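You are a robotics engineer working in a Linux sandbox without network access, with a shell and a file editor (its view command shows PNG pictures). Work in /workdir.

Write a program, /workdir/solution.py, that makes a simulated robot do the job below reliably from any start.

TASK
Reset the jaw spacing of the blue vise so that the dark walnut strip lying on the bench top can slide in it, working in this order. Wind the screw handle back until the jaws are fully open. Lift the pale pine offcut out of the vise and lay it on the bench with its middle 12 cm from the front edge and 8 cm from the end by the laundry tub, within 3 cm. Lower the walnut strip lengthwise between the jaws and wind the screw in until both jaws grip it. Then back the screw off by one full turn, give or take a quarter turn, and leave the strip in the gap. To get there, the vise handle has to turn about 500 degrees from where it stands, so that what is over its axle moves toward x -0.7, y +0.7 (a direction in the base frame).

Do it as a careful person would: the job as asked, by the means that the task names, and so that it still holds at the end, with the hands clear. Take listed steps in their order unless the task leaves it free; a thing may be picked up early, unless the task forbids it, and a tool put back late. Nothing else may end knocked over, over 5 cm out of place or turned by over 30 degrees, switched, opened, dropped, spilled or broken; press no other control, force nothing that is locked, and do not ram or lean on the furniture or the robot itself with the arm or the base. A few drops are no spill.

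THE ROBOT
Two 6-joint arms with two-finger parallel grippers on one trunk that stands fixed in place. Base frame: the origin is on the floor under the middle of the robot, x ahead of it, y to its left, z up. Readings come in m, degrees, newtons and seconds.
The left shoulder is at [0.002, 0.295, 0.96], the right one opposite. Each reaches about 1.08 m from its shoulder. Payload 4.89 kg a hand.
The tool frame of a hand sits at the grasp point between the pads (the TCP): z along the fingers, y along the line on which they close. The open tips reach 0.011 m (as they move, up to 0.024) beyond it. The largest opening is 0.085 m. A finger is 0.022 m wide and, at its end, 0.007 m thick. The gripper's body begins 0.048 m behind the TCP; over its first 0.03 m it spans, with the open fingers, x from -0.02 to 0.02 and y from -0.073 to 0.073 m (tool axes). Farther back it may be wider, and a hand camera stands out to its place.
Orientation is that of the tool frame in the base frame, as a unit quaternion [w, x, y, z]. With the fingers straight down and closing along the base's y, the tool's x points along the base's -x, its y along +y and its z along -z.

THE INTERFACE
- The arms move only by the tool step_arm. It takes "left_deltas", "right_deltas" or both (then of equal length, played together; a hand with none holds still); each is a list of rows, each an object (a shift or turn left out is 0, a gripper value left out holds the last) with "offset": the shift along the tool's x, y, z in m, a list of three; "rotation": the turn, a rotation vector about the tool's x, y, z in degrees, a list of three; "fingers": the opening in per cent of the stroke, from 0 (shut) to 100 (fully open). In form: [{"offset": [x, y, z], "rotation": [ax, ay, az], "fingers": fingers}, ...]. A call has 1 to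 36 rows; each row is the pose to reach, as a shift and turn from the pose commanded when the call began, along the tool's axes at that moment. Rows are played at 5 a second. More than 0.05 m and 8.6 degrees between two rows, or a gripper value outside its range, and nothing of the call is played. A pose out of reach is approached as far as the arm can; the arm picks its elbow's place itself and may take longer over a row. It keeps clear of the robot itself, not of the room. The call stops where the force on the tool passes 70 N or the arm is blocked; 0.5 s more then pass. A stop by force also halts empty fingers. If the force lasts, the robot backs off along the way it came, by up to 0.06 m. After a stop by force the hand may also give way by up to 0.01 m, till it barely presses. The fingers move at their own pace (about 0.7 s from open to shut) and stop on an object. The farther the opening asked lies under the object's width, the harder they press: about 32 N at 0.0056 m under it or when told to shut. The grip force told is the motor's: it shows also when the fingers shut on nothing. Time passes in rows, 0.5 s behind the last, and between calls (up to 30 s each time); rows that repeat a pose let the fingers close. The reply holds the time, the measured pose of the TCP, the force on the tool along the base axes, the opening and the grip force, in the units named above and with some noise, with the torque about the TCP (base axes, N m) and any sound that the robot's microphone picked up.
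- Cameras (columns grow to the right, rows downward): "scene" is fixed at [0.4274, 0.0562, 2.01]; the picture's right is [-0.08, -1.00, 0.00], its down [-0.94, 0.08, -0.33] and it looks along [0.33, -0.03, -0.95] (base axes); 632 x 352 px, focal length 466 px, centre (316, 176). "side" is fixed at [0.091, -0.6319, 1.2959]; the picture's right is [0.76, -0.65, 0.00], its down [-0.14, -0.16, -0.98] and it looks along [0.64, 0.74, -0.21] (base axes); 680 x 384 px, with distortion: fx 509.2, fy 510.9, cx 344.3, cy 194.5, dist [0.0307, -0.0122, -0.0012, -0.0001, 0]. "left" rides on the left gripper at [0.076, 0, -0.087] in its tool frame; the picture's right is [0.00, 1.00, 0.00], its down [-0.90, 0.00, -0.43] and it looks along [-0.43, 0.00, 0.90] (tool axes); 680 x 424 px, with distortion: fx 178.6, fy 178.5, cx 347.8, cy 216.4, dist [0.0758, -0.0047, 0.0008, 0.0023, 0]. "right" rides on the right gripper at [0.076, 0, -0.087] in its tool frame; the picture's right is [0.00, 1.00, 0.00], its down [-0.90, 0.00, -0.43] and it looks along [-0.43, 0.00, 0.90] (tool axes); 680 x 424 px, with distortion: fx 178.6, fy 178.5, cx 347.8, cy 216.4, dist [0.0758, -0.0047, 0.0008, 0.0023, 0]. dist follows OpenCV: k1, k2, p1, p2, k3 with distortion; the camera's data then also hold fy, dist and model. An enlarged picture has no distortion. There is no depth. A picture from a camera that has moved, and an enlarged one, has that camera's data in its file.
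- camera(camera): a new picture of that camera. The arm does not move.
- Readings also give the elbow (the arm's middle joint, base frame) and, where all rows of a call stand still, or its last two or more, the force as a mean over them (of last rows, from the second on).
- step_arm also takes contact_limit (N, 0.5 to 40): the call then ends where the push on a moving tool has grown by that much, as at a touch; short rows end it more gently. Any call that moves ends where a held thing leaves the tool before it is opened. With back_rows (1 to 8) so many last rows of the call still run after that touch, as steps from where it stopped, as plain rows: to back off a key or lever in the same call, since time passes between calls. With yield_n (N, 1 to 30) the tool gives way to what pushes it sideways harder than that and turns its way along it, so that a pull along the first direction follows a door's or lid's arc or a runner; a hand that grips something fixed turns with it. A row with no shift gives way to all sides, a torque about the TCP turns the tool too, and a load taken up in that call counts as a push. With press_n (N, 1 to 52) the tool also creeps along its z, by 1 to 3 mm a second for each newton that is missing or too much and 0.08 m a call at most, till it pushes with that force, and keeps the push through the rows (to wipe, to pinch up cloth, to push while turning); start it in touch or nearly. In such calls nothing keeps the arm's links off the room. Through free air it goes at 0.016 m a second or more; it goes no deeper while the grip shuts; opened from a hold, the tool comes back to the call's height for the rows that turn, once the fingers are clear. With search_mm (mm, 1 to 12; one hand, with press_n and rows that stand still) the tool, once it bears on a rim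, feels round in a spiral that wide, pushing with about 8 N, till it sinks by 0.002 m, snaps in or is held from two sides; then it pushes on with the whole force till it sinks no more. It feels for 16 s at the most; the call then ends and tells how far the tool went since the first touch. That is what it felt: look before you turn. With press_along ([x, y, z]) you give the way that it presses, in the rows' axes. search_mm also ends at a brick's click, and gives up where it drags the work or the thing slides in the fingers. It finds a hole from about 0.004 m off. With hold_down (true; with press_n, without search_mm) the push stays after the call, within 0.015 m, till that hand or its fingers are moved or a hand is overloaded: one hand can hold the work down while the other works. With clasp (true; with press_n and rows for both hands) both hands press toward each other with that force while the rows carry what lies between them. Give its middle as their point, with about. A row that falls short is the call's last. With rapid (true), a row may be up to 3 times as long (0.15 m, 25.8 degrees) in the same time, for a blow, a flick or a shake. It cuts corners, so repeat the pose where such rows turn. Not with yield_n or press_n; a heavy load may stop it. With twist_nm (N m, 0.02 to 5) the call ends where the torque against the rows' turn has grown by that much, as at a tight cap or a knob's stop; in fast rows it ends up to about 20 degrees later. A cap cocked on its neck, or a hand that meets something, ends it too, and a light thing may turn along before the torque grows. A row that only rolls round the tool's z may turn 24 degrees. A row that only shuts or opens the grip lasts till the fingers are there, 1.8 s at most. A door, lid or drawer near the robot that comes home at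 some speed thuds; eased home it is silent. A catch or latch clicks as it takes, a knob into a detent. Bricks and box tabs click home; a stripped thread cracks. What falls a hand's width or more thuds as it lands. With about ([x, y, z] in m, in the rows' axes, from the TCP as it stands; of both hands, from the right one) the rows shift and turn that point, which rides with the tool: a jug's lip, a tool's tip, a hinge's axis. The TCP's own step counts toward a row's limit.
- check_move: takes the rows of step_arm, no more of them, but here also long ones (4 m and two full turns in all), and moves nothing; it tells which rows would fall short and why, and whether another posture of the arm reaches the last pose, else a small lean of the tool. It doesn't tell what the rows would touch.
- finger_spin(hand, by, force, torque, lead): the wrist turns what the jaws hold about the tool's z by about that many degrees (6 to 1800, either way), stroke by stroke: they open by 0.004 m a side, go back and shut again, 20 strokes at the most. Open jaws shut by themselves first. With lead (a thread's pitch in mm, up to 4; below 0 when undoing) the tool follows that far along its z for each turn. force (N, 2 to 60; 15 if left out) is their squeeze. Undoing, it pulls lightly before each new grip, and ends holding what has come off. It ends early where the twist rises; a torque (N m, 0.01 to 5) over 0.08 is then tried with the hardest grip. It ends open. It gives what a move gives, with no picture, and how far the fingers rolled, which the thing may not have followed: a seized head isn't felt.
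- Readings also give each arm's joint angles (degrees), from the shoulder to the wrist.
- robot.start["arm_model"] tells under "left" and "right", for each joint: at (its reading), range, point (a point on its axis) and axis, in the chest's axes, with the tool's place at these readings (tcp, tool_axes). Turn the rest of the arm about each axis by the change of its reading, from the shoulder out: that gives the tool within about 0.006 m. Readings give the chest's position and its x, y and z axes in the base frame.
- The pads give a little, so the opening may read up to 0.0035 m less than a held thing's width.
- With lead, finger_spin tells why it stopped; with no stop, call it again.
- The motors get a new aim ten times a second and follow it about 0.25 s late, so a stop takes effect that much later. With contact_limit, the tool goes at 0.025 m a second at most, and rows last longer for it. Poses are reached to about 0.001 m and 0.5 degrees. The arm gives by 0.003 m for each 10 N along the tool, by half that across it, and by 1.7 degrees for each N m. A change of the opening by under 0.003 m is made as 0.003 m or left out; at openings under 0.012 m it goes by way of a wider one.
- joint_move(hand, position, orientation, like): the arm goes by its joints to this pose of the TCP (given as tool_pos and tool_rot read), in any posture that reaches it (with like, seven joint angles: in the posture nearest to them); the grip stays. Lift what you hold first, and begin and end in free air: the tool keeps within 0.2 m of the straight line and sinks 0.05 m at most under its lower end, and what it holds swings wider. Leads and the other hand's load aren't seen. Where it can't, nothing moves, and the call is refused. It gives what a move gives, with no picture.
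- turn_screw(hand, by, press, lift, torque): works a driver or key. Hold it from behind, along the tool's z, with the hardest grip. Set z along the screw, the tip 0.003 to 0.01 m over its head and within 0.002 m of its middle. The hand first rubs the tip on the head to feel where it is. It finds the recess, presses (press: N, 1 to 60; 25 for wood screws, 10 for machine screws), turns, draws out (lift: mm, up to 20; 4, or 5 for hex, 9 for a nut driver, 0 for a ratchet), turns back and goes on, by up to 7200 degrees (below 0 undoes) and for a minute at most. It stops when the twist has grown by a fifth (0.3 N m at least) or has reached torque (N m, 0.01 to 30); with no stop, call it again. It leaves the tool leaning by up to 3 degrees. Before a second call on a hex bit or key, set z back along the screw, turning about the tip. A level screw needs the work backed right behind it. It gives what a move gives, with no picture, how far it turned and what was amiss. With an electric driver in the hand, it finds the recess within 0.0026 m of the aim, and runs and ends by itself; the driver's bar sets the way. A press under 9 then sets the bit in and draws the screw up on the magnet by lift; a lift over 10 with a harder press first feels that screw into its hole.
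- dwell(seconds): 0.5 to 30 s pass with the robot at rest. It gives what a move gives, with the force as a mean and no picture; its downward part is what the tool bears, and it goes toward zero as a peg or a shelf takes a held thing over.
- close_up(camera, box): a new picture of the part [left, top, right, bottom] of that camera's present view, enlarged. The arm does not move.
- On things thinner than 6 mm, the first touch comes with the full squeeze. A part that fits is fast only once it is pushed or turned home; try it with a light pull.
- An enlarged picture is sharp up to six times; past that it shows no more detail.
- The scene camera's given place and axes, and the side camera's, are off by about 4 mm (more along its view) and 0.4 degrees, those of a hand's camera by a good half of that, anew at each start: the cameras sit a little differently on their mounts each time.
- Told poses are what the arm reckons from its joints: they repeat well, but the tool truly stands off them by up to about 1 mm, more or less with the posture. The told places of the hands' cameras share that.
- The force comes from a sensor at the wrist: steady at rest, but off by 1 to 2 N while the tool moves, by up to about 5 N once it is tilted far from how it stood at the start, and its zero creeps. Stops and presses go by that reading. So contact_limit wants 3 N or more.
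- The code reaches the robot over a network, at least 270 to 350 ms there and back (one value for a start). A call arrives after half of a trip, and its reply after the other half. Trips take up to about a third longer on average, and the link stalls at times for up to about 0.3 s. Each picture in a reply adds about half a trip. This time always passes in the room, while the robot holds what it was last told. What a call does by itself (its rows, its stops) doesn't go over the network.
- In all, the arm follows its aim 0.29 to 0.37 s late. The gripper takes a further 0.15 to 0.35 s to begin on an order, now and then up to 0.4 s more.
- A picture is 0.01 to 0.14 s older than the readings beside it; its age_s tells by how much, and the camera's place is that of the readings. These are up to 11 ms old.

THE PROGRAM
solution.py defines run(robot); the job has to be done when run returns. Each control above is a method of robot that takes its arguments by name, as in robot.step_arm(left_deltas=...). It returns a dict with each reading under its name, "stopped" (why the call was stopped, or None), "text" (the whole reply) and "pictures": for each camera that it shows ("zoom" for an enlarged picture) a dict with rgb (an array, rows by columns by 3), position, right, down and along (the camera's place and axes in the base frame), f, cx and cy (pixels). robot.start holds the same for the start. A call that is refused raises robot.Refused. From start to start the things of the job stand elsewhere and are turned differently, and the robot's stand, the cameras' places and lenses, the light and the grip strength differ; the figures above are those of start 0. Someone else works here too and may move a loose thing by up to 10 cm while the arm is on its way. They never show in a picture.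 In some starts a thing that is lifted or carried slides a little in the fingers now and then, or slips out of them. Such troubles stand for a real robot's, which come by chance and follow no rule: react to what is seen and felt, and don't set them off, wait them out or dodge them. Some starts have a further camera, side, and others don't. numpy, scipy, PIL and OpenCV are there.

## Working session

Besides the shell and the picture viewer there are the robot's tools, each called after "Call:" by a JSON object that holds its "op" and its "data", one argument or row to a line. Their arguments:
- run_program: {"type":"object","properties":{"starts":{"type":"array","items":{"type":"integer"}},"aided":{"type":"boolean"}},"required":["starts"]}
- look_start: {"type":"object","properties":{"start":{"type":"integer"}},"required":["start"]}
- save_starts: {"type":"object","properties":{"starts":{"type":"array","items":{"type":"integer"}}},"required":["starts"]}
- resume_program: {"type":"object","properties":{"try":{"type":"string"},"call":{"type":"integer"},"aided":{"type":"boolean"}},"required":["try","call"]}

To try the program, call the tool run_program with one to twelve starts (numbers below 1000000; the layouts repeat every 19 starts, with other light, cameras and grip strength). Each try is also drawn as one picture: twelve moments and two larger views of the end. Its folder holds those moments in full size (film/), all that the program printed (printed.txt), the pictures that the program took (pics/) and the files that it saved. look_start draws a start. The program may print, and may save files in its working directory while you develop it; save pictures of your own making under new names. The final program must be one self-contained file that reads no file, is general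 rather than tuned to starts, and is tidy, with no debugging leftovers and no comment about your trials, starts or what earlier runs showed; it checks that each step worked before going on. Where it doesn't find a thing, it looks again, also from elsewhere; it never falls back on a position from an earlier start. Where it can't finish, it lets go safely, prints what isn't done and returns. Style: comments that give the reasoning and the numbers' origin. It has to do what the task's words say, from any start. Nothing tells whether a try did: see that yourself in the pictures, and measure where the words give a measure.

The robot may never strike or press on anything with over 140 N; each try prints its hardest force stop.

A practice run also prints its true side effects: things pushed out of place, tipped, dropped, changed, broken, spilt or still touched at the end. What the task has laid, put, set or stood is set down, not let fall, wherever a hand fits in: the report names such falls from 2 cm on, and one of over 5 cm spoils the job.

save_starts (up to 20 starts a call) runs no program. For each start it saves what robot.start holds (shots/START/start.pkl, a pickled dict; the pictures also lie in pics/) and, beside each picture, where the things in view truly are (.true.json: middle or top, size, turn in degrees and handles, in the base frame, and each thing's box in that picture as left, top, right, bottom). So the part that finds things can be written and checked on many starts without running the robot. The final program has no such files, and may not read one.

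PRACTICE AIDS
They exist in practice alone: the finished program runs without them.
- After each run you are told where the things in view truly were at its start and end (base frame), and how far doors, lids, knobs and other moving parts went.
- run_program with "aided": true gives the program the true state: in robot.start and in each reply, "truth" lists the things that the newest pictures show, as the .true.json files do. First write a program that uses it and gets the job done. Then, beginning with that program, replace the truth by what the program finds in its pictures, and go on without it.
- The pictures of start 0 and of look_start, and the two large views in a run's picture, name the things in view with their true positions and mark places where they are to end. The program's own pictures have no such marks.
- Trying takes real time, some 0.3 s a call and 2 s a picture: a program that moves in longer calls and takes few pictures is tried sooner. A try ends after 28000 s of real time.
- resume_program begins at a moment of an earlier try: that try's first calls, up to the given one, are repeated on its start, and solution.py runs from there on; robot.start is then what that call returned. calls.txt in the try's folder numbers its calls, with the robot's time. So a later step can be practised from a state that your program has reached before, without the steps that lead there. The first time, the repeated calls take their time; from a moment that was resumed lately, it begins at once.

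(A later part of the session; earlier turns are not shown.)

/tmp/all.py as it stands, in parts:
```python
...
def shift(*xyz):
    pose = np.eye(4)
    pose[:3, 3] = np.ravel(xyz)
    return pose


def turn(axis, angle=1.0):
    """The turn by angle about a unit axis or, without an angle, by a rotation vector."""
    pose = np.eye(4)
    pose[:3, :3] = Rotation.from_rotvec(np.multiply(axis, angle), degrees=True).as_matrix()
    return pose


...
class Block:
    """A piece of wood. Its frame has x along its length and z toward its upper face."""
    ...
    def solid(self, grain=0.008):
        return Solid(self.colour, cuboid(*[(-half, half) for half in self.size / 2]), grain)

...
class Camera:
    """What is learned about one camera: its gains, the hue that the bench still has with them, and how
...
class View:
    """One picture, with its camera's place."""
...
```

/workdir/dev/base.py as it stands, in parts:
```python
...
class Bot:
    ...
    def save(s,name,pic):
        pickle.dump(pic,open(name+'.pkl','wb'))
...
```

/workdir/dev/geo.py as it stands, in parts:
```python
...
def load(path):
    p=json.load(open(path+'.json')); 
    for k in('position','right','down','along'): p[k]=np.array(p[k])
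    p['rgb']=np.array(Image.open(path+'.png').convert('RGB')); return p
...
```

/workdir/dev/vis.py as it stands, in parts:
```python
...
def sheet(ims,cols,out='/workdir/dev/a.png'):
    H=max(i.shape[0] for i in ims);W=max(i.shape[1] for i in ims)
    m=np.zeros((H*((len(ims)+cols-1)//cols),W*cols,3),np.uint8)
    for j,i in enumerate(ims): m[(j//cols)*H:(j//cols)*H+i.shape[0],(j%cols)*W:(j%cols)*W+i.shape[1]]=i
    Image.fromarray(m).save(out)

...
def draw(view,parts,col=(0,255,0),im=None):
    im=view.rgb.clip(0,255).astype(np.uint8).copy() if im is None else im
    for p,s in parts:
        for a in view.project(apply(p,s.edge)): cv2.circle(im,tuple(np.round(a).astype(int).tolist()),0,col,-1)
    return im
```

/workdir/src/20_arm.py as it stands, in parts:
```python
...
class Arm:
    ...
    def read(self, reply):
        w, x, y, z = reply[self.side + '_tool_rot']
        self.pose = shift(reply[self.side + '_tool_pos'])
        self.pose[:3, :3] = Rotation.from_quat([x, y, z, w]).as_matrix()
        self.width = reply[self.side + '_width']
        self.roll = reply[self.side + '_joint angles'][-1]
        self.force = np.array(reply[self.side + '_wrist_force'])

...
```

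Call:
{"op": "run_program", "data": {
  "starts": [400,401,402,403,404,405]
}}

```text
start 400: the program ran to its end; ended at 403 s after 157 calls; force stops 0; side effects: none; picture: runs/040_start400/film.png
truly, at the start (base frame, m): vise handle middle [0.813, -0.161, 0.96], turned to 499.8 degrees (shut 0.0, open 2820.0); pine offcut middle [0.887, -0.103, 1.03], turned 135.0 degrees; machine bench front top [1.86, -0.969, 0.9], turned 135.0 degrees; walnut offcut middle [1.059, 0.185, 0.919], turned 10.0 degrees
truly, at the end (base frame, m): vise handle middle [0.817, -0.171, 0.985], turned to 264.5 degrees (shut 0.0, open 2820.0); pine offcut middle [0.829, 0.077, 0.93], turned 75.0 degrees; machine bench front top [1.86, -0.969, 0.9], turned 135.0 degrees; walnut offcut middle [0.884, -0.108, 1.019], turned -45.0 degrees; vise jaws top [0.884, -0.106, 1.0], turned -45.0 degrees
truly, parts that move: vise handle turns from 0 (shut) to 2820 (open) degrees: 499.8 at the start, -0 to 624.1 on the way, 264.5 at the end; vise jaw slides from 0 (shut) to 47 (open) mm: 8.3 at the start, -0 to 10.4 on the way, 4.4 at the end; second caliper slider slides from 0 (shut) to 130 (open) mm: -0 at the start, -0 to -0 on the way, -0 at the end; third adjustable wrench jaw slides from 0 (shut) to 27 (open) mm: 0 at the start, 0 to 0 on the way, 0 at the end; air filter fan turns from 0 (shut) to 360 (open) degrees: -0 at the start, -0 to -0 on the way, -0 at the end

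start 401: the program ran to its end; ended at 394 s after 159 calls; force stops 0; side effects: none; picture: runs/040_start401/film.png
truly, at the start (base frame, m): vise handle middle [0.813, -0.161, 0.96], turned to 499.8 degrees (shut 0.0, open 2820.0); pine offcut middle [0.887, -0.103, 1.03], turned 135.0 degrees; machine bench front top [1.86, -0.969, 0.9], turned 135.0 degrees; walnut offcut middle [1.027, 0.104, 0.919], turned 135.0 degrees
truly, at the end (base frame, m): vise handle middle [0.817, -0.171, 0.985], turned to 264.8 degrees (shut 0.0, open 2820.0); pine offcut middle [0.829, 0.078, 0.93], turned 75.0 degrees; machine bench front top [1.86, -0.969, 0.9], turned 135.0 degrees; walnut offcut middle [0.884, -0.108, 1.019], turned 135.0 degrees; vise jaws top [0.884, -0.106, 1.0], turned -45.0 degrees
truly, parts that move: vise handle turns from 0 (shut) to 2820 (open) degrees: 499.8 at the start, -0 to 624.4 on the way, 264.8 at the end; vise jaw slides from 0 (shut) to 47 (open) mm: 8.3 at the start, -0 to 10.4 on the way, 4.4 at the end; third adjustable wrench jaw slides from 0 (shut) to 27 (open) mm: 0 at the start, 0 to 0 on the way, 0 at the end; second caliper slider slides from 0 (shut) to 130 (open) mm: -0 at the start, -0 to -0 on the way, -0 at the end; air filter fan turns from 0 (shut) to 360 (open) degrees: -0 at the start, -0 to -0 on the way, -0 at the end

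start 402: the program ran to its end; ended at 379 s after 156 calls; force stops 0; side effects: none; picture: runs/040_start402/film.png
truly, at the start (base frame, m): vise handle middle [0.813, -0.161, 0.96], turned to 499.8 degrees (shut 0.0, open 2820.0); pine offcut middle [0.887, -0.103, 1.03], turned 135.0 degrees; machine bench front top [1.86, -0.969, 0.9], turned 135.0 degrees; walnut offcut middle [1.054, 0.197, 0.919], turned -26.0 degrees
truly, at the end (base frame, m): vise handle middle [0.817, -0.171, 0.985], turned to 265.5 degrees (shut 0.0, open 2820.0); pine offcut middle [0.828, 0.077, 0.93], turned 75.0 degrees; machine bench front top [1.86, -0.969, 0.9], turned 135.0 degrees; walnut offcut middle [0.884, -0.108, 1.019], turned -45.0 degrees; vise jaws top [0.884, -0.106, 1.0], turned -45.0 degrees
truly, parts that move: vise handle turns from 0 (shut) to 2820 (open) degrees: 499.8 at the start, -0 to 624.6 on the way, 265.5 at the end; vise jaw slides from 0 (shut) to 47 (open) mm: 8.3 at the start, -0 to 10.4 on the way, 4.4 at the end; second caliper slider slides from 0 (shut) to 130 (open) mm: -0 at the start, -0 to -0 on the way, -0 at the end; air filter fan turns from 0 (shut) to 360 (open) degrees: -0 at the start, -0 to -0 on the way, -0 at the end; third adjustable wrench jaw slides from 0 (shut) to 27 (open) mm: 0 at the start, 0 to 0 on the way, 0 at the end

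start 403: the program ran to its end; ended at 550 s after 204 calls; force stops 0; side effects: none; picture: runs/040_start403/film.png
truly, at the start (base frame, m): vise handle middle [0.813, -0.161, 0.96], turned to 499.8 degrees (shut 0.0, open 2820.0); pine offcut middle [0.887, -0.103, 1.03], turned 135.0 degrees; machine bench front top [1.86, -0.969, 0.9], turned 135.0 degrees; walnut offcut middle [1.084, 0.166, 0.919], turned -113.0 degrees
truly, at the end (base frame, m): vise handle middle [0.817, -0.171, 0.985], turned to 265.0 degrees (shut 0.0, open 2820.0); pine offcut middle [0.828, 0.077, 0.93], turned -125.0 degrees; machine bench front top [1.86, -0.969, 0.9], turned 135.0 degrees; walnut offcut middle [0.877, -0.101, 1.019], turned 135.0 degrees; vise jaws top [0.884, -0.106, 1.0], turned -45.0 degrees
truly, parts that move: vise handle turns from 0 (shut) to 2820 (open) degrees: 499.8 at the start, -0 to 624.6 on the way, 265 at the end; vise jaw slides from 0 (shut) to 47 (open) mm: 8.3 at the start, -0 to 10.4 on the way, 4.4 at the end; third adjustable wrench jaw slides from 0 (shut) to 27 (open) mm: 0 at the start, 0 to 0 on the way, 0 at the end; second caliper slider slides from 0 (shut) to 130 (open) mm: -0 at the start, -0 to -0 on the way, -0 at the end; air filter fan turns from 0 (shut) to 360 (open) degrees: -0 at the start, -0 to -0 on the way, -0 at the end; air filter speed dial turns from 0 (shut) to 120 (open) degrees: -0 at the start, -0 to -0 on the way, -0 at the end

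start 404: the program ran to its end; ended at 410 s after 166 calls; force stops 0; side effects: none; picture: runs/040_start404/film.png
truly, at the start (base frame, m): vise handle middle [0.813, -0.161, 0.96], turned to 499.8 degrees (shut 0.0, open 2820.0); pine offcut middle [0.887, -0.103, 1.03], turned 135.0 degrees; machine bench front top [1.86, -0.969, 0.9], turned 135.0 degrees; walnut offcut middle [1.034, 0.209, 0.919], turned -129.0 degrees
truly, at the end (base frame, m): vise handle middle [0.817, -0.171, 0.985], turned to 264.9 degrees (shut 0.0, open 2820.0); pine offcut middle [0.827, 0.076, 0.93], turned 75.0 degrees; machine bench front top [1.86, -0.969, 0.9], turned 135.0 degrees; walnut offcut middle [0.874, -0.098, 1.019], turned 135.0 degrees; vise jaws top [0.884, -0.106, 1.0], turned -45.0 degrees
truly, parts that move: vise handle turns from 0 (shut) to 2820 (open) degrees: 499.8 at the start, -0 to 624.2 on the way, 264.9 at the end; vise jaw slides from 0 (shut) to 47 (open) mm: 8.3 at the start, -0 to 10.4 on the way, 4.4 at the end; second caliper slider slides from 0 (shut) to 130 (open) mm: -0 at the start, -0 to -0 on the way, -0 at the end; third adjustable wrench jaw slides from 0 (shut) to 27 (open) mm: 0 at the start, 0 to 0 on the way, 0 at the end; air filter fan turns from 0 (shut) to 360 (open) degrees: -0 at the start, -0 to -0 on the way, -0 at the end

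start 405: the program ran to its end; ended at 466 s after 180 calls; force stops 0; side effects: none; picture: runs/040_start405/film.png
truly, at the start (base frame, m): vise handle middle [0.813, -0.161, 0.96], turned to 499.8 degrees (shut 0.0, open 2820.0); pine offcut middle [0.887, -0.103, 1.03], turned 135.0 degrees; walnut offcut middle [1.049, 0.167, 0.919], turned 166.0 degrees
truly, at the end (base frame, m): vise handle middle [0.817, -0.171, 0.985], turned to 265.1 degrees (shut 0.0, open 2820.0); pine offcut middle [0.828, 0.076, 0.93], turned 75.0 degrees; walnut offcut middle [0.883, -0.108, 1.019], turned 135.0 degrees; vise jaws top [0.884, -0.106, 1.0], turned -45.0 degrees
truly, parts that move: vise handle turns from 0 (shut) to 2820 (open) degrees: 499.8 at the start, -0 to 624.3 on the way, 265.1 at the end; vise jaw slides from 0 (shut) to 47 (open) mm: 8.3 at the start, -0 to 10.4 on the way, 4.4 at the end; second caliper slider slides from 0 (shut) to 130 (open) mm: -0 at the start, -0 to -0 on the way, -0 at the end; air filter fan turns from 0 (shut) to 360 (open) degrees: -0 at the start, -0 to -0 on the way, -0 at the end; third adjustable wrench jaw slides from 0 (shut) to 27 (open) mm: 0 at the start, 0 to 0 on the way, 0 at the end
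```

View /workdir/runs/040_start403/film.png

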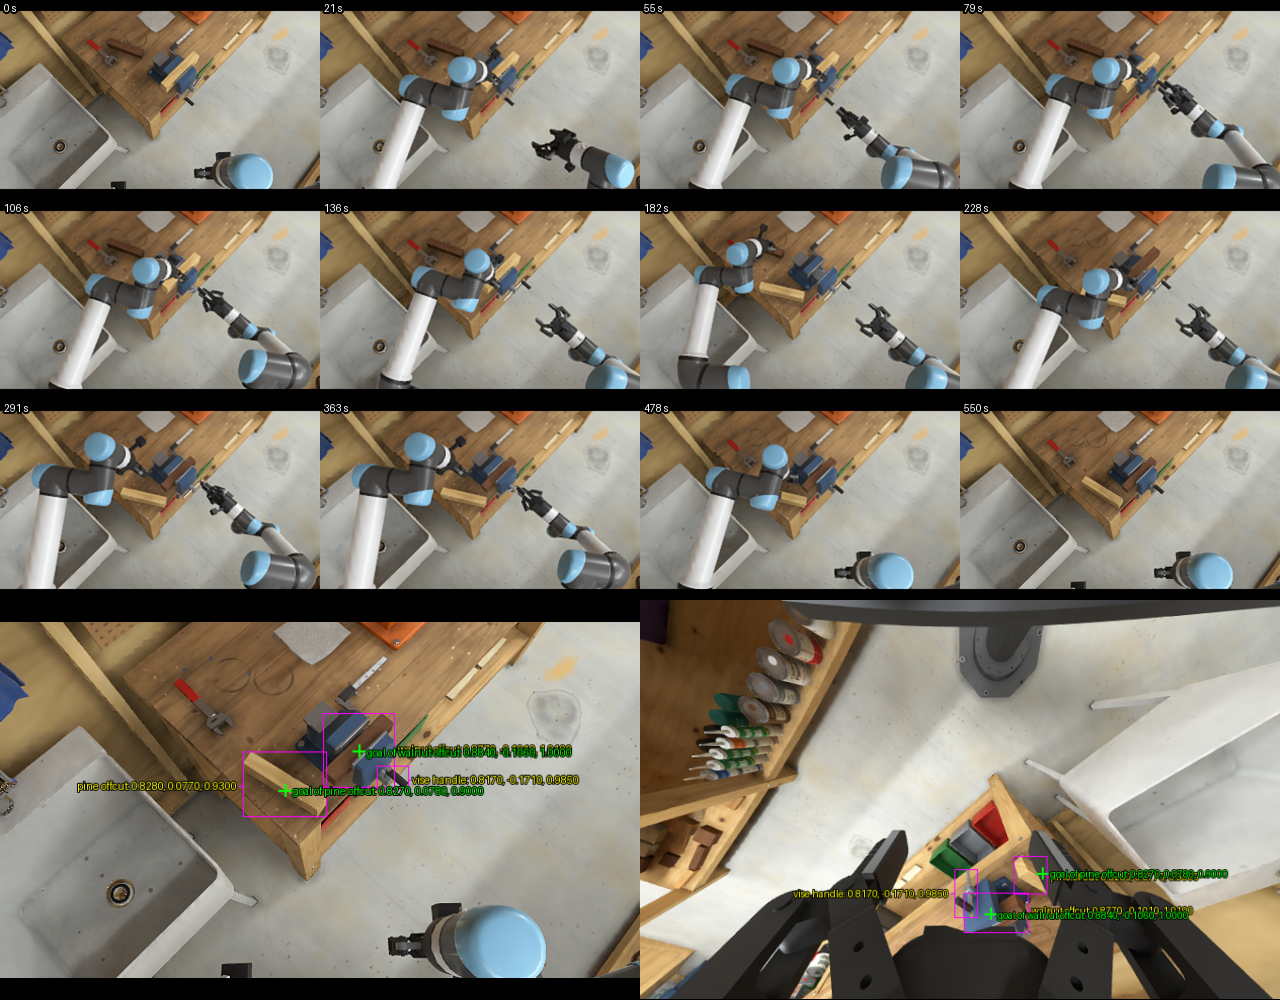

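```bash
cd /workdir; cat runs/040_start403/printed.txt; cut -c1-170 runs/040_start403/calls.txt | sed -n 50,165p
```

```text
50 133.3 s step_arm
51 133.6 s camera
52 136.0 s step_arm
53 136.3 s camera
54 140.0 s step_arm
55 142.6 s step_arm
56 145.3 s step_arm
57 145.6 s camera
58 148.1 s step_arm
59 153.2 s step_arm
60 154.8 s step_arm
61 155.1 s camera
62 157.5 s step_arm
63 161.9 s step_arm
64 163.3 s step_arm
65 165.3 s step_arm
66 167.9 s step_arm
67 171.9 s step_arm
68 172.2 s camera
69 175.2 s step_arm
70 175.5 s camera
71 182.2 s step_arm
72 182.5 s camera
73 184.9 s step_arm
74 187.3 s step_arm
75 191.3 s step_arm
76 193.4 s step_arm
77 197.4 s step_arm
78 197.7 s camera
79 203.7 s step_arm
80 204.1 s camera
81 206.3 s step_arm
82 206.6 s camera
83 210.4 s step_arm
84 213.1 s step_arm
85 217.0 s step_arm
86 217.3 s camera
87 219.3 s step_arm
88 224.3 s step_arm
89 225.8 s step_arm
90 226.1 s camera
91 228.4 s step_arm
92 233.8 s step_arm
93 235.2 s step_arm
94 237.2 s step_arm
95 239.8 s step_arm
96 245.3 s step_arm
97 247.7 s step_arm
98 248.0 s camera
99 253.9 s step_arm
100 257.6 s step_arm
101 259.6 s step_arm
102 263.3 s step_arm
103 267.0 s step_arm
104 270.6 s step_arm
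105 274.1 s step_arm
106 276.4 s step_arm
107 277.6 s step_arm
108 280.2 s step_arm
109 281.4 s step_arm
110 283.4 s step_arm
111 287.1 s step_arm
112 290.8 s step_arm
113 294.1 s step_arm
114 296.1 s step_arm
115 297.3 s step_arm
116 300.1 s step_arm
117 301.3 s step_arm
118 303.3 s step_arm
119 307.0 s step_arm
120 310.7 s step_arm
121 313.9 s step_arm
122 315.9 s step_arm
123 317.1 s step_arm
124 319.8 s step_arm
125 321.0 s step_arm
126 323.0 s step_arm
127 325.1 s step_arm
128 327.1 s step_arm
129 328.3 s step_arm
130 330.3 s step_arm
131 332.2 s step_arm
132 334.0 s step_arm
133 337.4 s step_arm
134 339.4 s step_arm
135 343.1 s step_arm
136 346.8 s step_arm
137 348.9 s step_arm
138 351.8 s step_arm
139 353.0 s step_arm
140 355.6 s step_arm
141 356.8 s step_arm
142 358.8 s step_arm
143 362.7 s step_arm
144 366.4 s step_arm
145 369.6 s step_arm
146 371.5 s step_arm
147 372.7 s step_arm
148 375.4 s step_arm
149 376.6 s step_arm
150 378.6 s step_arm
151 380.8 s step_arm
152 382.8 s step_arm
153 384.6 s step_arm
154 389.1 s step_arm
155 389.4 s camera
156 394.6 s step_arm
157 396.8 s step_arm
158 397.1 s camera
159 401.3 s step_arm
160 401.6 s camera
161 406.9 s step_arm
162 408.5 s step_arm
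163 413.6 s step_arm
164 417.6 s step_arm
165 417.9 s camera
```

```bash
cd /workdir && cut -c1-170 runs/040_start403/calls.txt | sed -n 160,210p; ls runs/040_start403/pics | tr '\n' ' '; echo; cut -c1-170 runs/040_start405/calls.txt | awk '{printf "%s:%s%s ", $1,$2,($4=="camera"?"C":"")}'; cat dev/rl.py
```

```text
160 401.6 s camera
161 406.9 s step_arm
162 408.5 s step_arm
163 413.6 s step_arm
164 417.6 s step_arm
165 417.9 s camera
166 423.8 s step_arm
167 425.4 s step_arm
168 425.7 s camera
169 428.8 s step_arm
170 429.1 s camera
171 436.2 s step_arm
172 436.6 s camera
173 442.5 s step_arm
174 442.8 s camera
175 478.4 s step_arm
176 482.4 s step_arm
177 482.7 s camera
178 485.2 s step_arm
179 485.5 s camera
180 489.4 s step_arm
181 492.1 s step_arm
182 496.0 s step_arm
183 496.3 s camera
184 498.6 s step_arm
185 503.7 s step_arm
186 508.7 s step_arm
187 510.3 s step_arm
188 510.6 s camera
189 513.0 s step_arm
190 516.3 s step_arm
191 517.7 s step_arm
192 519.5 s step_arm
193 522.1 s step_arm
194 526.5 s step_arm
195 526.8 s camera
196 529.7 s step_arm
197 530.0 s camera
198 537.3 s step_arm
199 537.6 s camera
200 543.2 s step_arm
201 545.0 s step_arm
202 545.3 s camera
203 548.4 s step_arm
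204 550.2 s step_arm
000_left.json 000_left.png 000_right.json 000_right.png 000_scene.json 000_scene.png 000_side.json 000_side.png 001_scene.json 001_scene.png 004_left.json 004_left.png 007_left.json 007_left.png 009_left.json 009_left.png 015_right.json 015_right.png 019_right.json 019_right.png 022_right.json 022_right.png 026_left.json 026_left.png 068_left.json 068_left.png 070_left.json 070_left.png 073_left.json 073_left.png 078_left.json 078_left.png 083_left.json 083_left.png 092_left.json 092_left.png 094_left.json 094_left.png 097_left.json 097_left.png 104_left.json 104_left.png 107_left.json 107_left.png 109_left.json 109_left.png 114_left.json 114_left.png 118_left.json 118_left.png 128_left.json 128_left.png 193_right.json 193_right.png 196_right.json 196_right.png 198_right.json 198_right.png 204_scene.json 204_scene.png 207_left.json 207_left.png 209_left.json 209_left.png 211_left.json 211_left.png 214_left.json 214_left.png 218_left.json 218_left.png 220_left.json 220_left.png 224_left.json 224_left.png 230_left.json 230_left.png 237_left.json 237_left.png 239_left.json 239_left.png 242_left.json 242_left.png 245_scene.json 245_scene.png 
1:0.3C 2:6.0 3:6.4C 4:11.1 5:11.4C 6:14.2 7:14.6C 8:20.4 9:25.3 10:27.2 11:27.6C 12:32.8 13:34.9 14:35.2C 15:39.3 16:39.6C 17:44.8 18:47.0 19:47.4C 20:53.9 21:57.3 22:59.2 23:62.9 24:66.5 25:70.1 26:71.7 27:74.2 28:75.3 29:78.0 30:79.1 31:81.0 32:84.7 33:88.3 34:91.5 35:93.9 36:95.1 37:97.7 38:98.8 39:100.8 40:104.5 41:108.0 42:110.0 43:111.1 44:113.3 45:115.1 46:119.7 47:124.7 48:127.0 49:127.4C 50:131.8 51:132.1C 52:134.4 53:134.8C 54:138.4 55:140.8 56:143.5 57:143.9C 58:146.4 59:151.4 60:153.0 61:153.3C 62:155.7 63:159.8 64:161.3 65:163.0 66:165.6 67:169.3 68:169.7C 69:176.0 70:176.4C 71:182.2 72:182.6C 73:189.8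 74:191.4 75:191.7C 76:193.9 77:194.3C 78:196.3 79:198.9 80:204.3 81:205.9 82:206.3C 83:212.6 84:212.9C 85:218.7 86:219.1C 87:225.3 88:227.5 89:227.8C 90:235.2 91:235.6C 92:251.2 93:251.6C 94:253.8 95:254.2C 96:258.0 97:260.7 98:264.4 99:264.8C 100:266.6 101:271.5 102:272.7 103:273.0C 104:275.0 105:280.3 106:281.7 107:283.7 108:286.2 109:291.8 110:293.8 111:294.1C 112:300.6 113:304.0 114:306.0 115:309.6 116:313.3 117:316.9 118:320.3 119:322.2 120:323.4 121:325.9 122:327.1 123:329.2 124:332.9 125:336.5 126:339.7 127:342.1 128:343.2 129:345.8 130:346.9 131:348.9 132:352.6 133:356.2 134:359.4 135:361.8 136:363.0 137:365.6 138:366.7 139:368.6 140:370.8 141:372.7 142:373.9 143:375.8 144:377.6 145:379.3 146:382.7 147:384.7 148:388.3 149:391.9 150:394.1 151:396.1 152:397.2 153:399.8 154:400.9 155:402.9 156:406.5 157:410.2 158:413.4 159:415.5 160:416.7 161:419.5 162:420.7 163:422.8 164:424.9 165:427.3 166:429.1 167:433.6 168:433.9C 169:439.1 170:441.3 171:441.6C 172:445.7 173:446.2C 174:451.4 175:452.6 176:457.6 177:461.1 178:461.4C 179:464.3 180:466.1 exec(open('/workdir/dev/vis.py').read())
import copy
def restore(run,L,i):
    s=int(run.split('start')[1]); st=pickle.load(open(f'shots/{s%19}/start.pkl','rb'))
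    st['pictures']={n:dict(rgb=np.array(Image.open(f'{run}/pics/000_{n}.png').convert('RGB'))) for n in ('scene','left','right')}
    eyes,pine,wal=mkeyes(st); S=pickle.loads(L[i]['state'])
    if S['vise']:
        eyes.vise=Vise(None); eyes.vise.__dict__.update(S['vise'])
    for k,(m,c) in S['cams'].items(): eyes.cameras[k].mount,eyes.cameras[k].cast=m,c
    for b,(p,sz) in zip((pine,wal),S['blocks']): b.pose,b.size=p,sz
    v=mkview(L[i],eyes.cameras)
    if eyes.vise: eyes.balance(v)
    return eyes,pine,wal,v,S['held']
def masks(w,name):
    c=(w.colour(name)*255).astype(np.uint8); return np.dstack([c,c,(255-w.free*255).astype(np.uint8)])
def tpose(x): return shift(x['centre'])@turn(Z,x['yaw'])
```

```bash
cd /workdir && cat > dev/sheet.py <<'E'
import sys
from PIL import Image, ImageDraw
run=sys.argv[1]; names=sys.argv[2:]
W,H=453,283; cols=3; rows=(len(names)+cols-1)//cols
S=Image.new('RGB',(W*cols,H*rows))
for i,n in enumerate(names):
    im=Image.open(f'/workdir/runs/{run}/pics/{n}.png').convert('RGB').resize((W,H)); ImageDraw.Draw(im).text((4,4),n,fill=(255,255,0))
    S.paste(im,((i%cols)*W,(i//cols)*H))
S.save('/workdir/dev/a.png')
E
python dev/sheet.py 040_start403 094_left 097_left 128_left 204_scene 207_left 209_left 214_left 218_left 220_left 230_left 237_left 245_scene; ls runs/040_start405/pics/*.png | xargs -n1 basename | tr '\n' ' '
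```

```text
000_left.png 000_right.png 000_scene.png 000_side.png 001_scene.png 004_left.png 007_left.png 009_left.png 015_right.png 019_right.png 022_right.png 026_left.png 068_left.png 070_left.png 073_left.png 078_left.png 083_left.png 092_left.png 094_left.png 097_left.png 100_left.png 103_left.png 109_left.png 111_left.png 114_left.png 117_left.png 120_scene.png 123_left.png 125_left.png 129_left.png 134_left.png 143_left.png 207_right.png 210_right.png 213_right.png 218_scene.png 
```

View /workdir/dev/a.png

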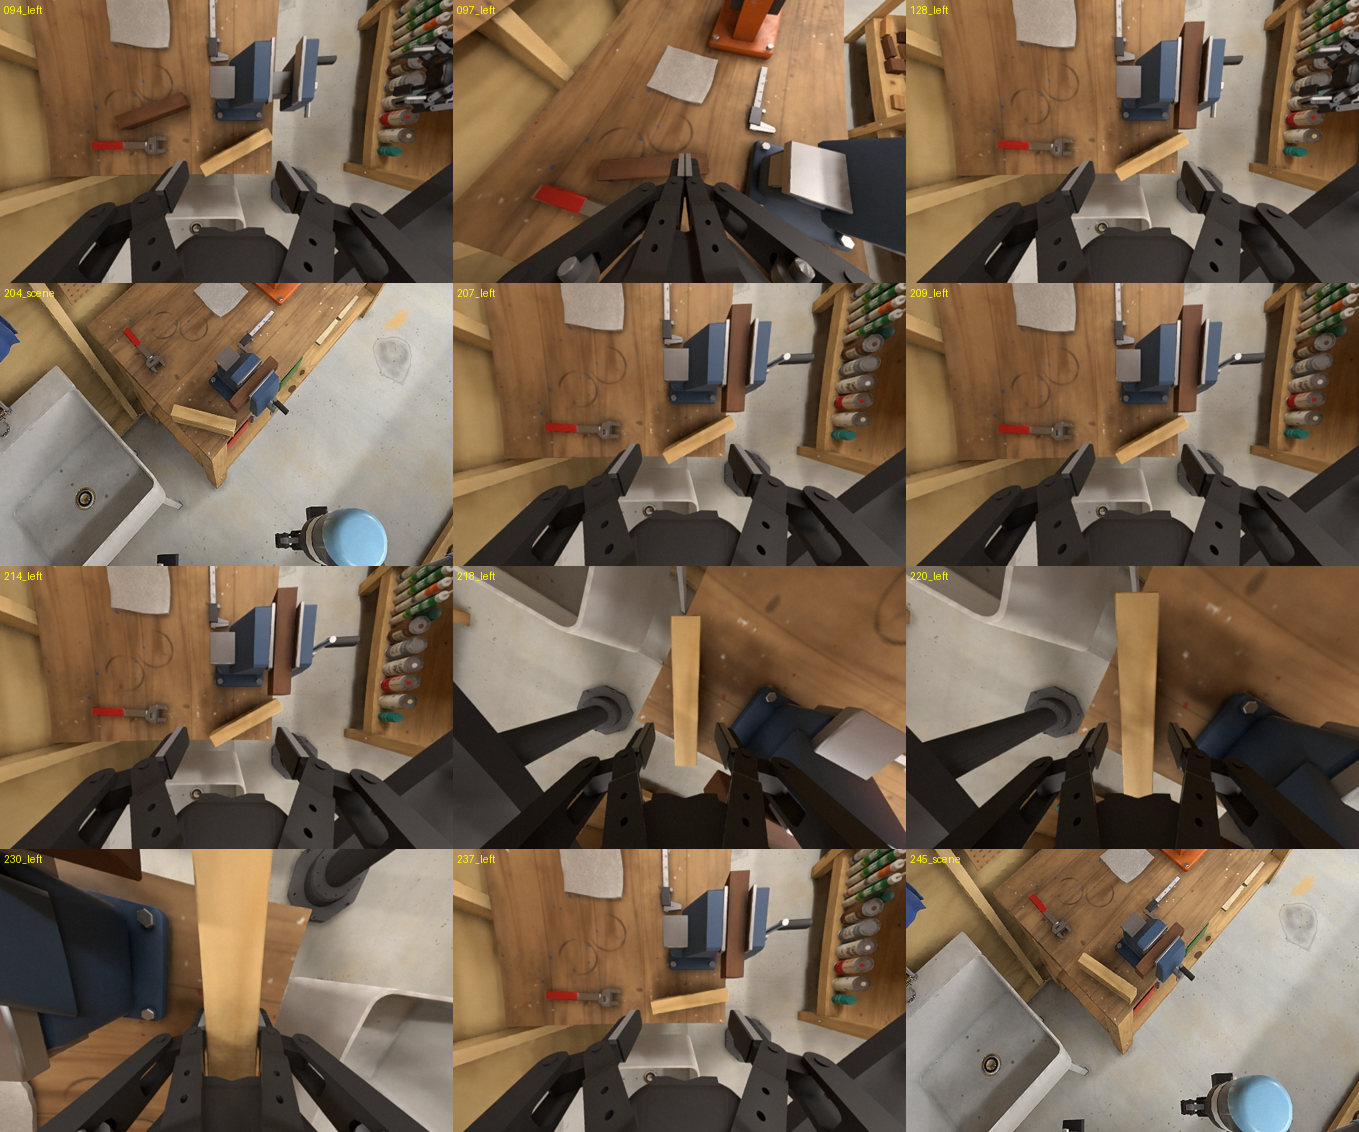

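```bash
cd /workdir && python dev/sheet.py 040_start403 092_left 094_left 097_left 104_left 107_left 109_left 114_left 118_left 128_left; ls runs/040_start403/ runs/040_start403/film
```

```text
runs/040_start403/:
calls.txt
film
film.png
pics
printed.txt
solution.py

runs/040_start403/film:
00_0s.png
01_21s.png
02_55s.png
03_79s.png
04_106s.png
05_136s.png
06_182s.png
07_228s.png
08_291s.png
09_363s.png
10_478s.png
11_550s.png
```

View /workdir/dev/a.png

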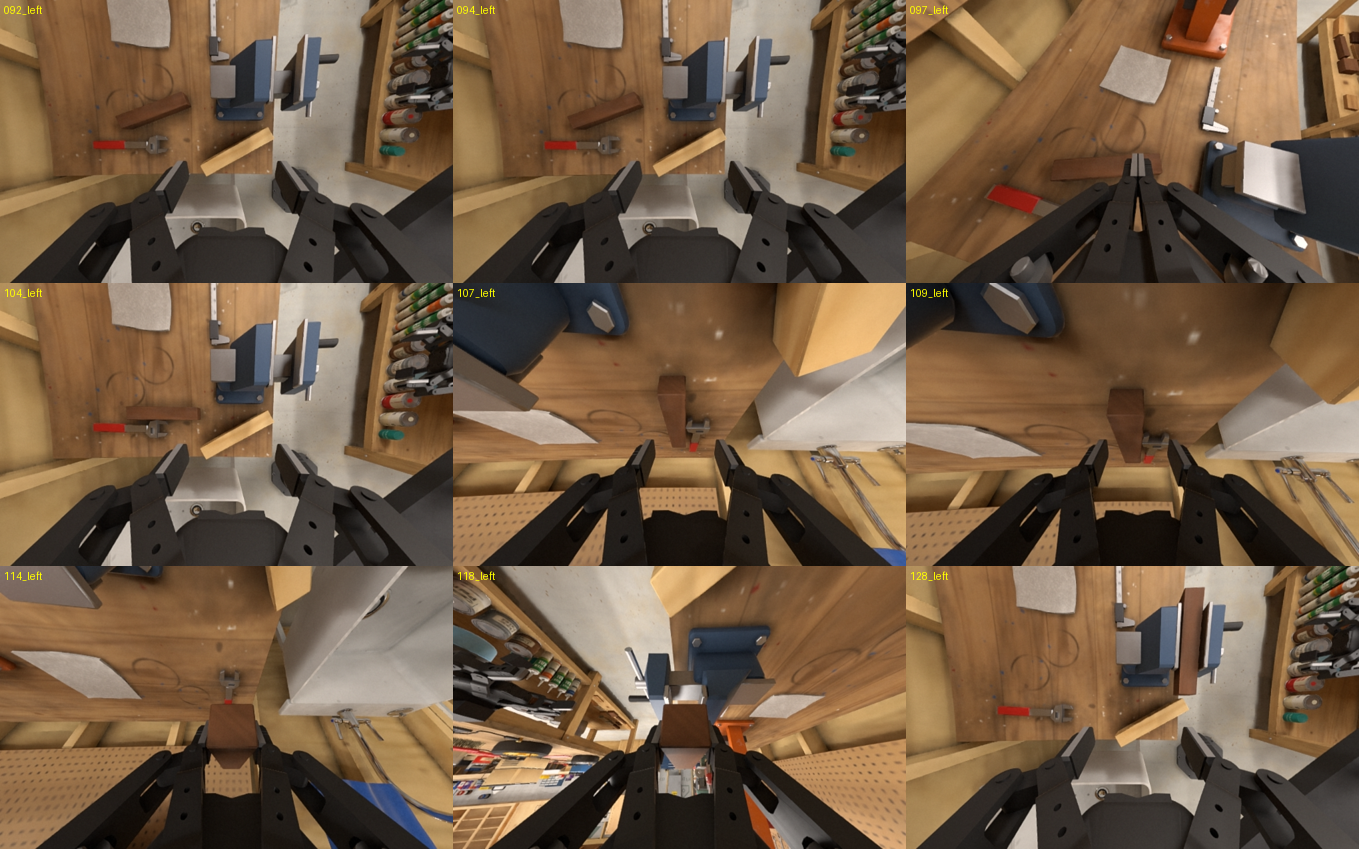

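```bash
cd /workdir && cat dev/vis.py; cat runs/040_start403/pics/109_left.json
```

```text
import sys; sys.path.insert(0,'/workdir/dev'); from data import *
import time
np.set_printoptions(precision=4,suppress=True,linewidth=200)
def src(*names): return ''.join(open('/workdir/src/'+f).read() for f in names)
exec(src('10_things.py','20_arm.py','30_vision.py','35_eyes.py'))
class FA:
    def __init__(s,pose,width): s.pose,s.width=pose,width
def mkview(v,cams):
    n=v['camera']; k={'left':0,'right':1}.get(n)
    return View(v['pic'],cams[n],None if k is None else FA(v['poses'][k],v['widths'][k]))
def newcams(): return dict(left=Camera(0.0025,0.25),right=Camera(0.0025,0.25),scene=Camera(0.0045,0.4),side=Camera(0.0045,0.4))
def sheet(ims,cols,out='/workdir/dev/a.png'):
    H=max(i.shape[0] for i in ims);W=max(i.shape[1] for i in ims)
    m=np.zeros((H*((len(ims)+cols-1)//cols),W*cols,3),np.uint8)
    for j,i in enumerate(ims): m[(j//cols)*H:(j//cols)*H+i.shape[0],(j%cols)*W:(j%cols)*W+i.shape[1]]=i
    Image.fromarray(m).save(out)

class FR:
    def __init__(s,start): s.start=start
def mkeyes(st):
    r=FR(st); arms=[Arm(r,'left'),Arm(r,'right')]
    pine=Block('pine offcut','pine',(0.22,0.038,0.06)); wal=Block('walnut strip','walnut',(0.2,0.038,0.038))
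    return Eyes(r,arms,[pine,wal]),pine,wal
def truth_of(s):
    T={}
    for f in glob.glob(f'/workdir/shots/{s}/pics/*.true.json'):
        d=json.load(open(f)); d=d if isinstance(d,list) else d.get('things',d)
        T.update({x['name']:x for x in d})
    return T
def true_frame(T):
    piv=np.array(T['vise handle']['pivot']); u=(piv[0]-piv[1])/2**.5
    return turn(Z,-45)@shift(0.75 if u>.73 else .7,.573,.97)
def err(a,b):
    o,r=between(a,b); return '[%5.1f %5.1f %5.1f] [%5.1f %5.1f %5.1f]'%(*(o*1e3),*r)
def berr(x,pose):
    t=shift(x['centre'])@turn(Z,x['yaw'])
    if t[:3,0]@pose[:3,0]<0: t=t@turn(Z,180)
    return err(t,pose)
def draw(view,parts,col=(0,255,0),im=None):
    im=view.rgb.clip(0,255).astype(np.uint8).copy() if im is None else im
    for p,s in parts:
        for a in view.project(apply(p,s.edge)): cv2.circle(im,tuple(np.round(a).astype(int).tolist()),0,col,-1)
    return im
{"position": [0.8747, 0.0536, 1.0041], "right": [-0.7117, 0.7025, 0.0006], "down": [0.3463, 0.35, 0.8704], "along": [0.6112, 0.6197, -0.4924], "f": 178.6, "cx": 347.8, "cy": 216.4, "fy": 178.5, "dist": [0.0758, -0.0047, 0.0008, 0.0023, 0], "model": "radial", "age_s": 0.021}
```

```bash
cd /workdir && cat > dev/u20.py <<'E'
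exec(open('/workdir/dev/vis.py').read())
run='/workdir/runs/040_start403/pics/'
def pic(n):
    d=json.load(open(run+n+'.json')); d['rgb']=np.array(Image.open(run+n+'.png').convert('RGB')); return d
cam=Camera(pic('000_left'),0.002,0.2)
pine=Block('pine offcut','pine',(0.22,0.038,0.06))
old=shift(0.828,0.077,0.93)@turn(Z,75)
ims=[]
for n in ['104_left','107_left','109_left','114_left','118_left','128_left']:
    p=pic(n); v=View(p,cam)
    print(n,p['position'],p['along'],p['down'])
    s=pine.solid(); 
    im=draw(v,[(old,s)]); cv2.putText(im,n,(5,20),0,0.6,(255,255,0)); ims.append(im)
sheet(ims,2)
E
python dev/u20.py
```

```text
104_left [0.8705, 0.0525, 1.2986] [-0.0431, 0.0476, -0.9979] [-0.7106, 0.7007, 0.0641]
107_left [0.8574, 0.0453, 1.0501] [0.6167, 0.6144, -0.4922] [0.3493, 0.3468, 0.8705]
109_left [0.8747, 0.0536, 1.0041] [0.6112, 0.6197, -0.4924] [0.3463, 0.35, 0.8704]
114_left [0.8297, 0.0694, 1.1514] [0.6006, 0.6255, -0.4979] [0.3439, 0.3601, 0.8672]
118_left [0.7404, 0.0348, 1.1506] [0.6146, -0.6135, -0.4958] [0.3487, -0.3524, 0.8684]
128_left [0.8696, 0.0538, 1.2981] [-0.0451, 0.0418, -0.9981] [-0.7104, 0.7011, 0.0615]
```

View /workdir/dev/a.png

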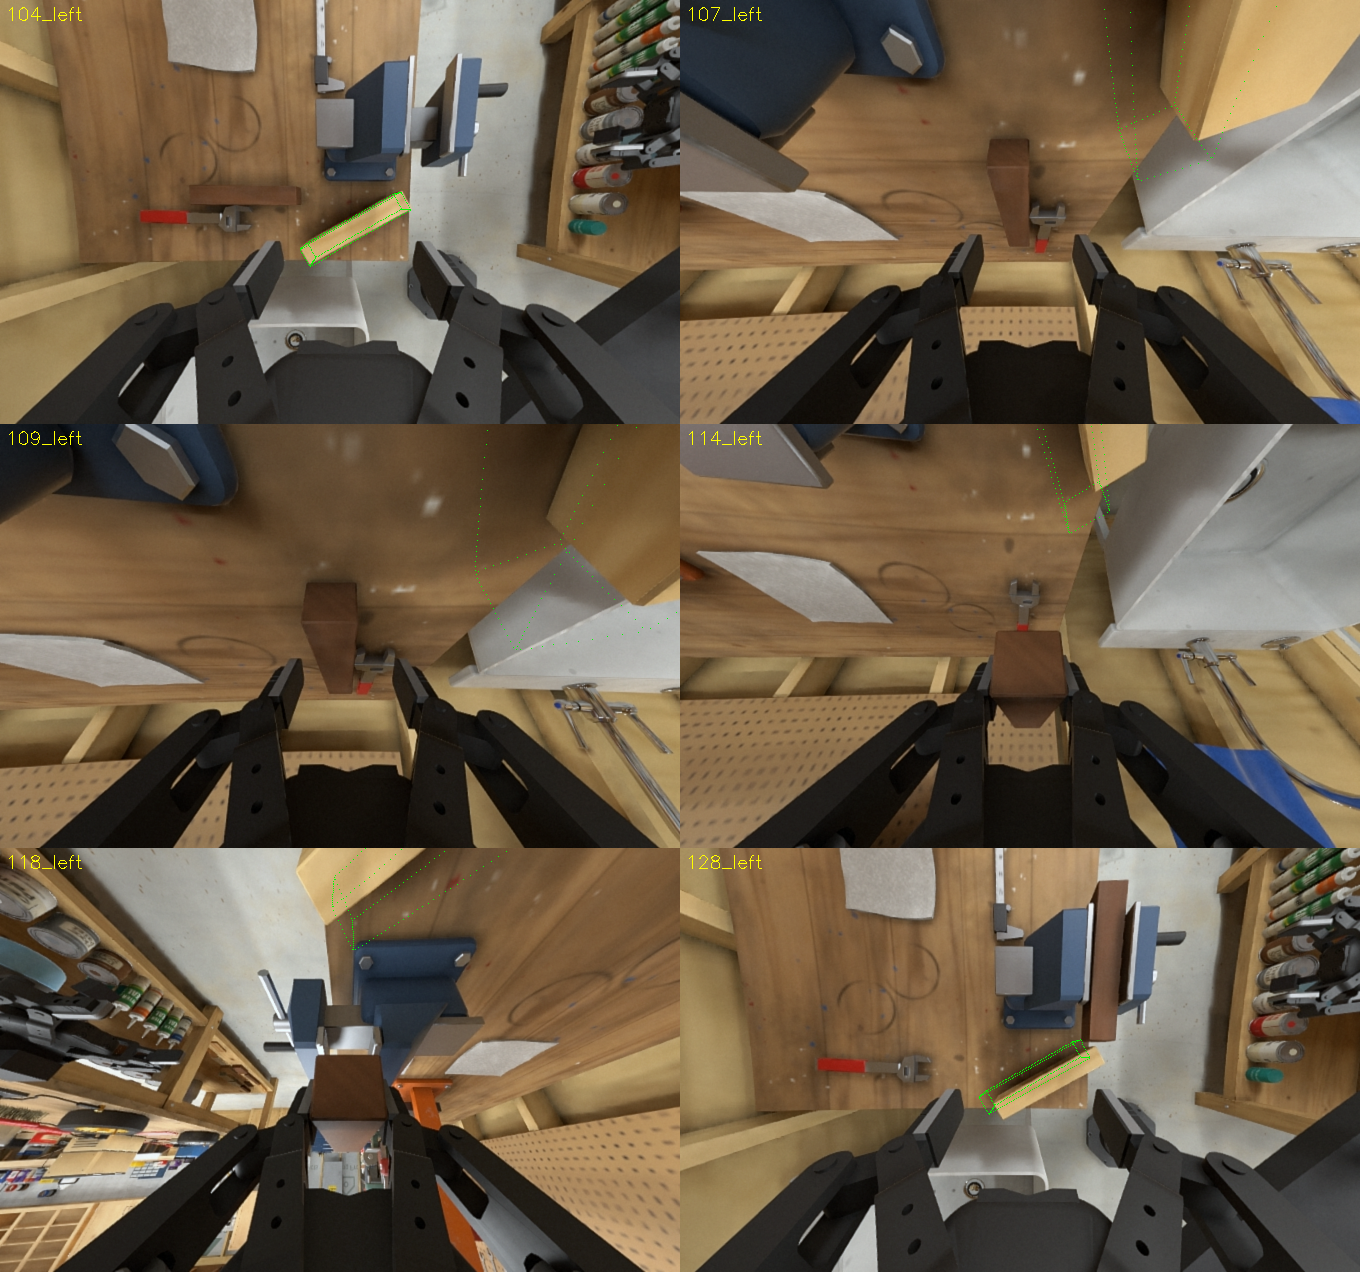

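```bash
cd /workdir && python dev/sheet.py 040_start405 092_left 094_left 097_left 100_left 103_left 109_left 111_left 114_left 120_scene 123_left 125_left 129_left
```

```text
(no output)
```

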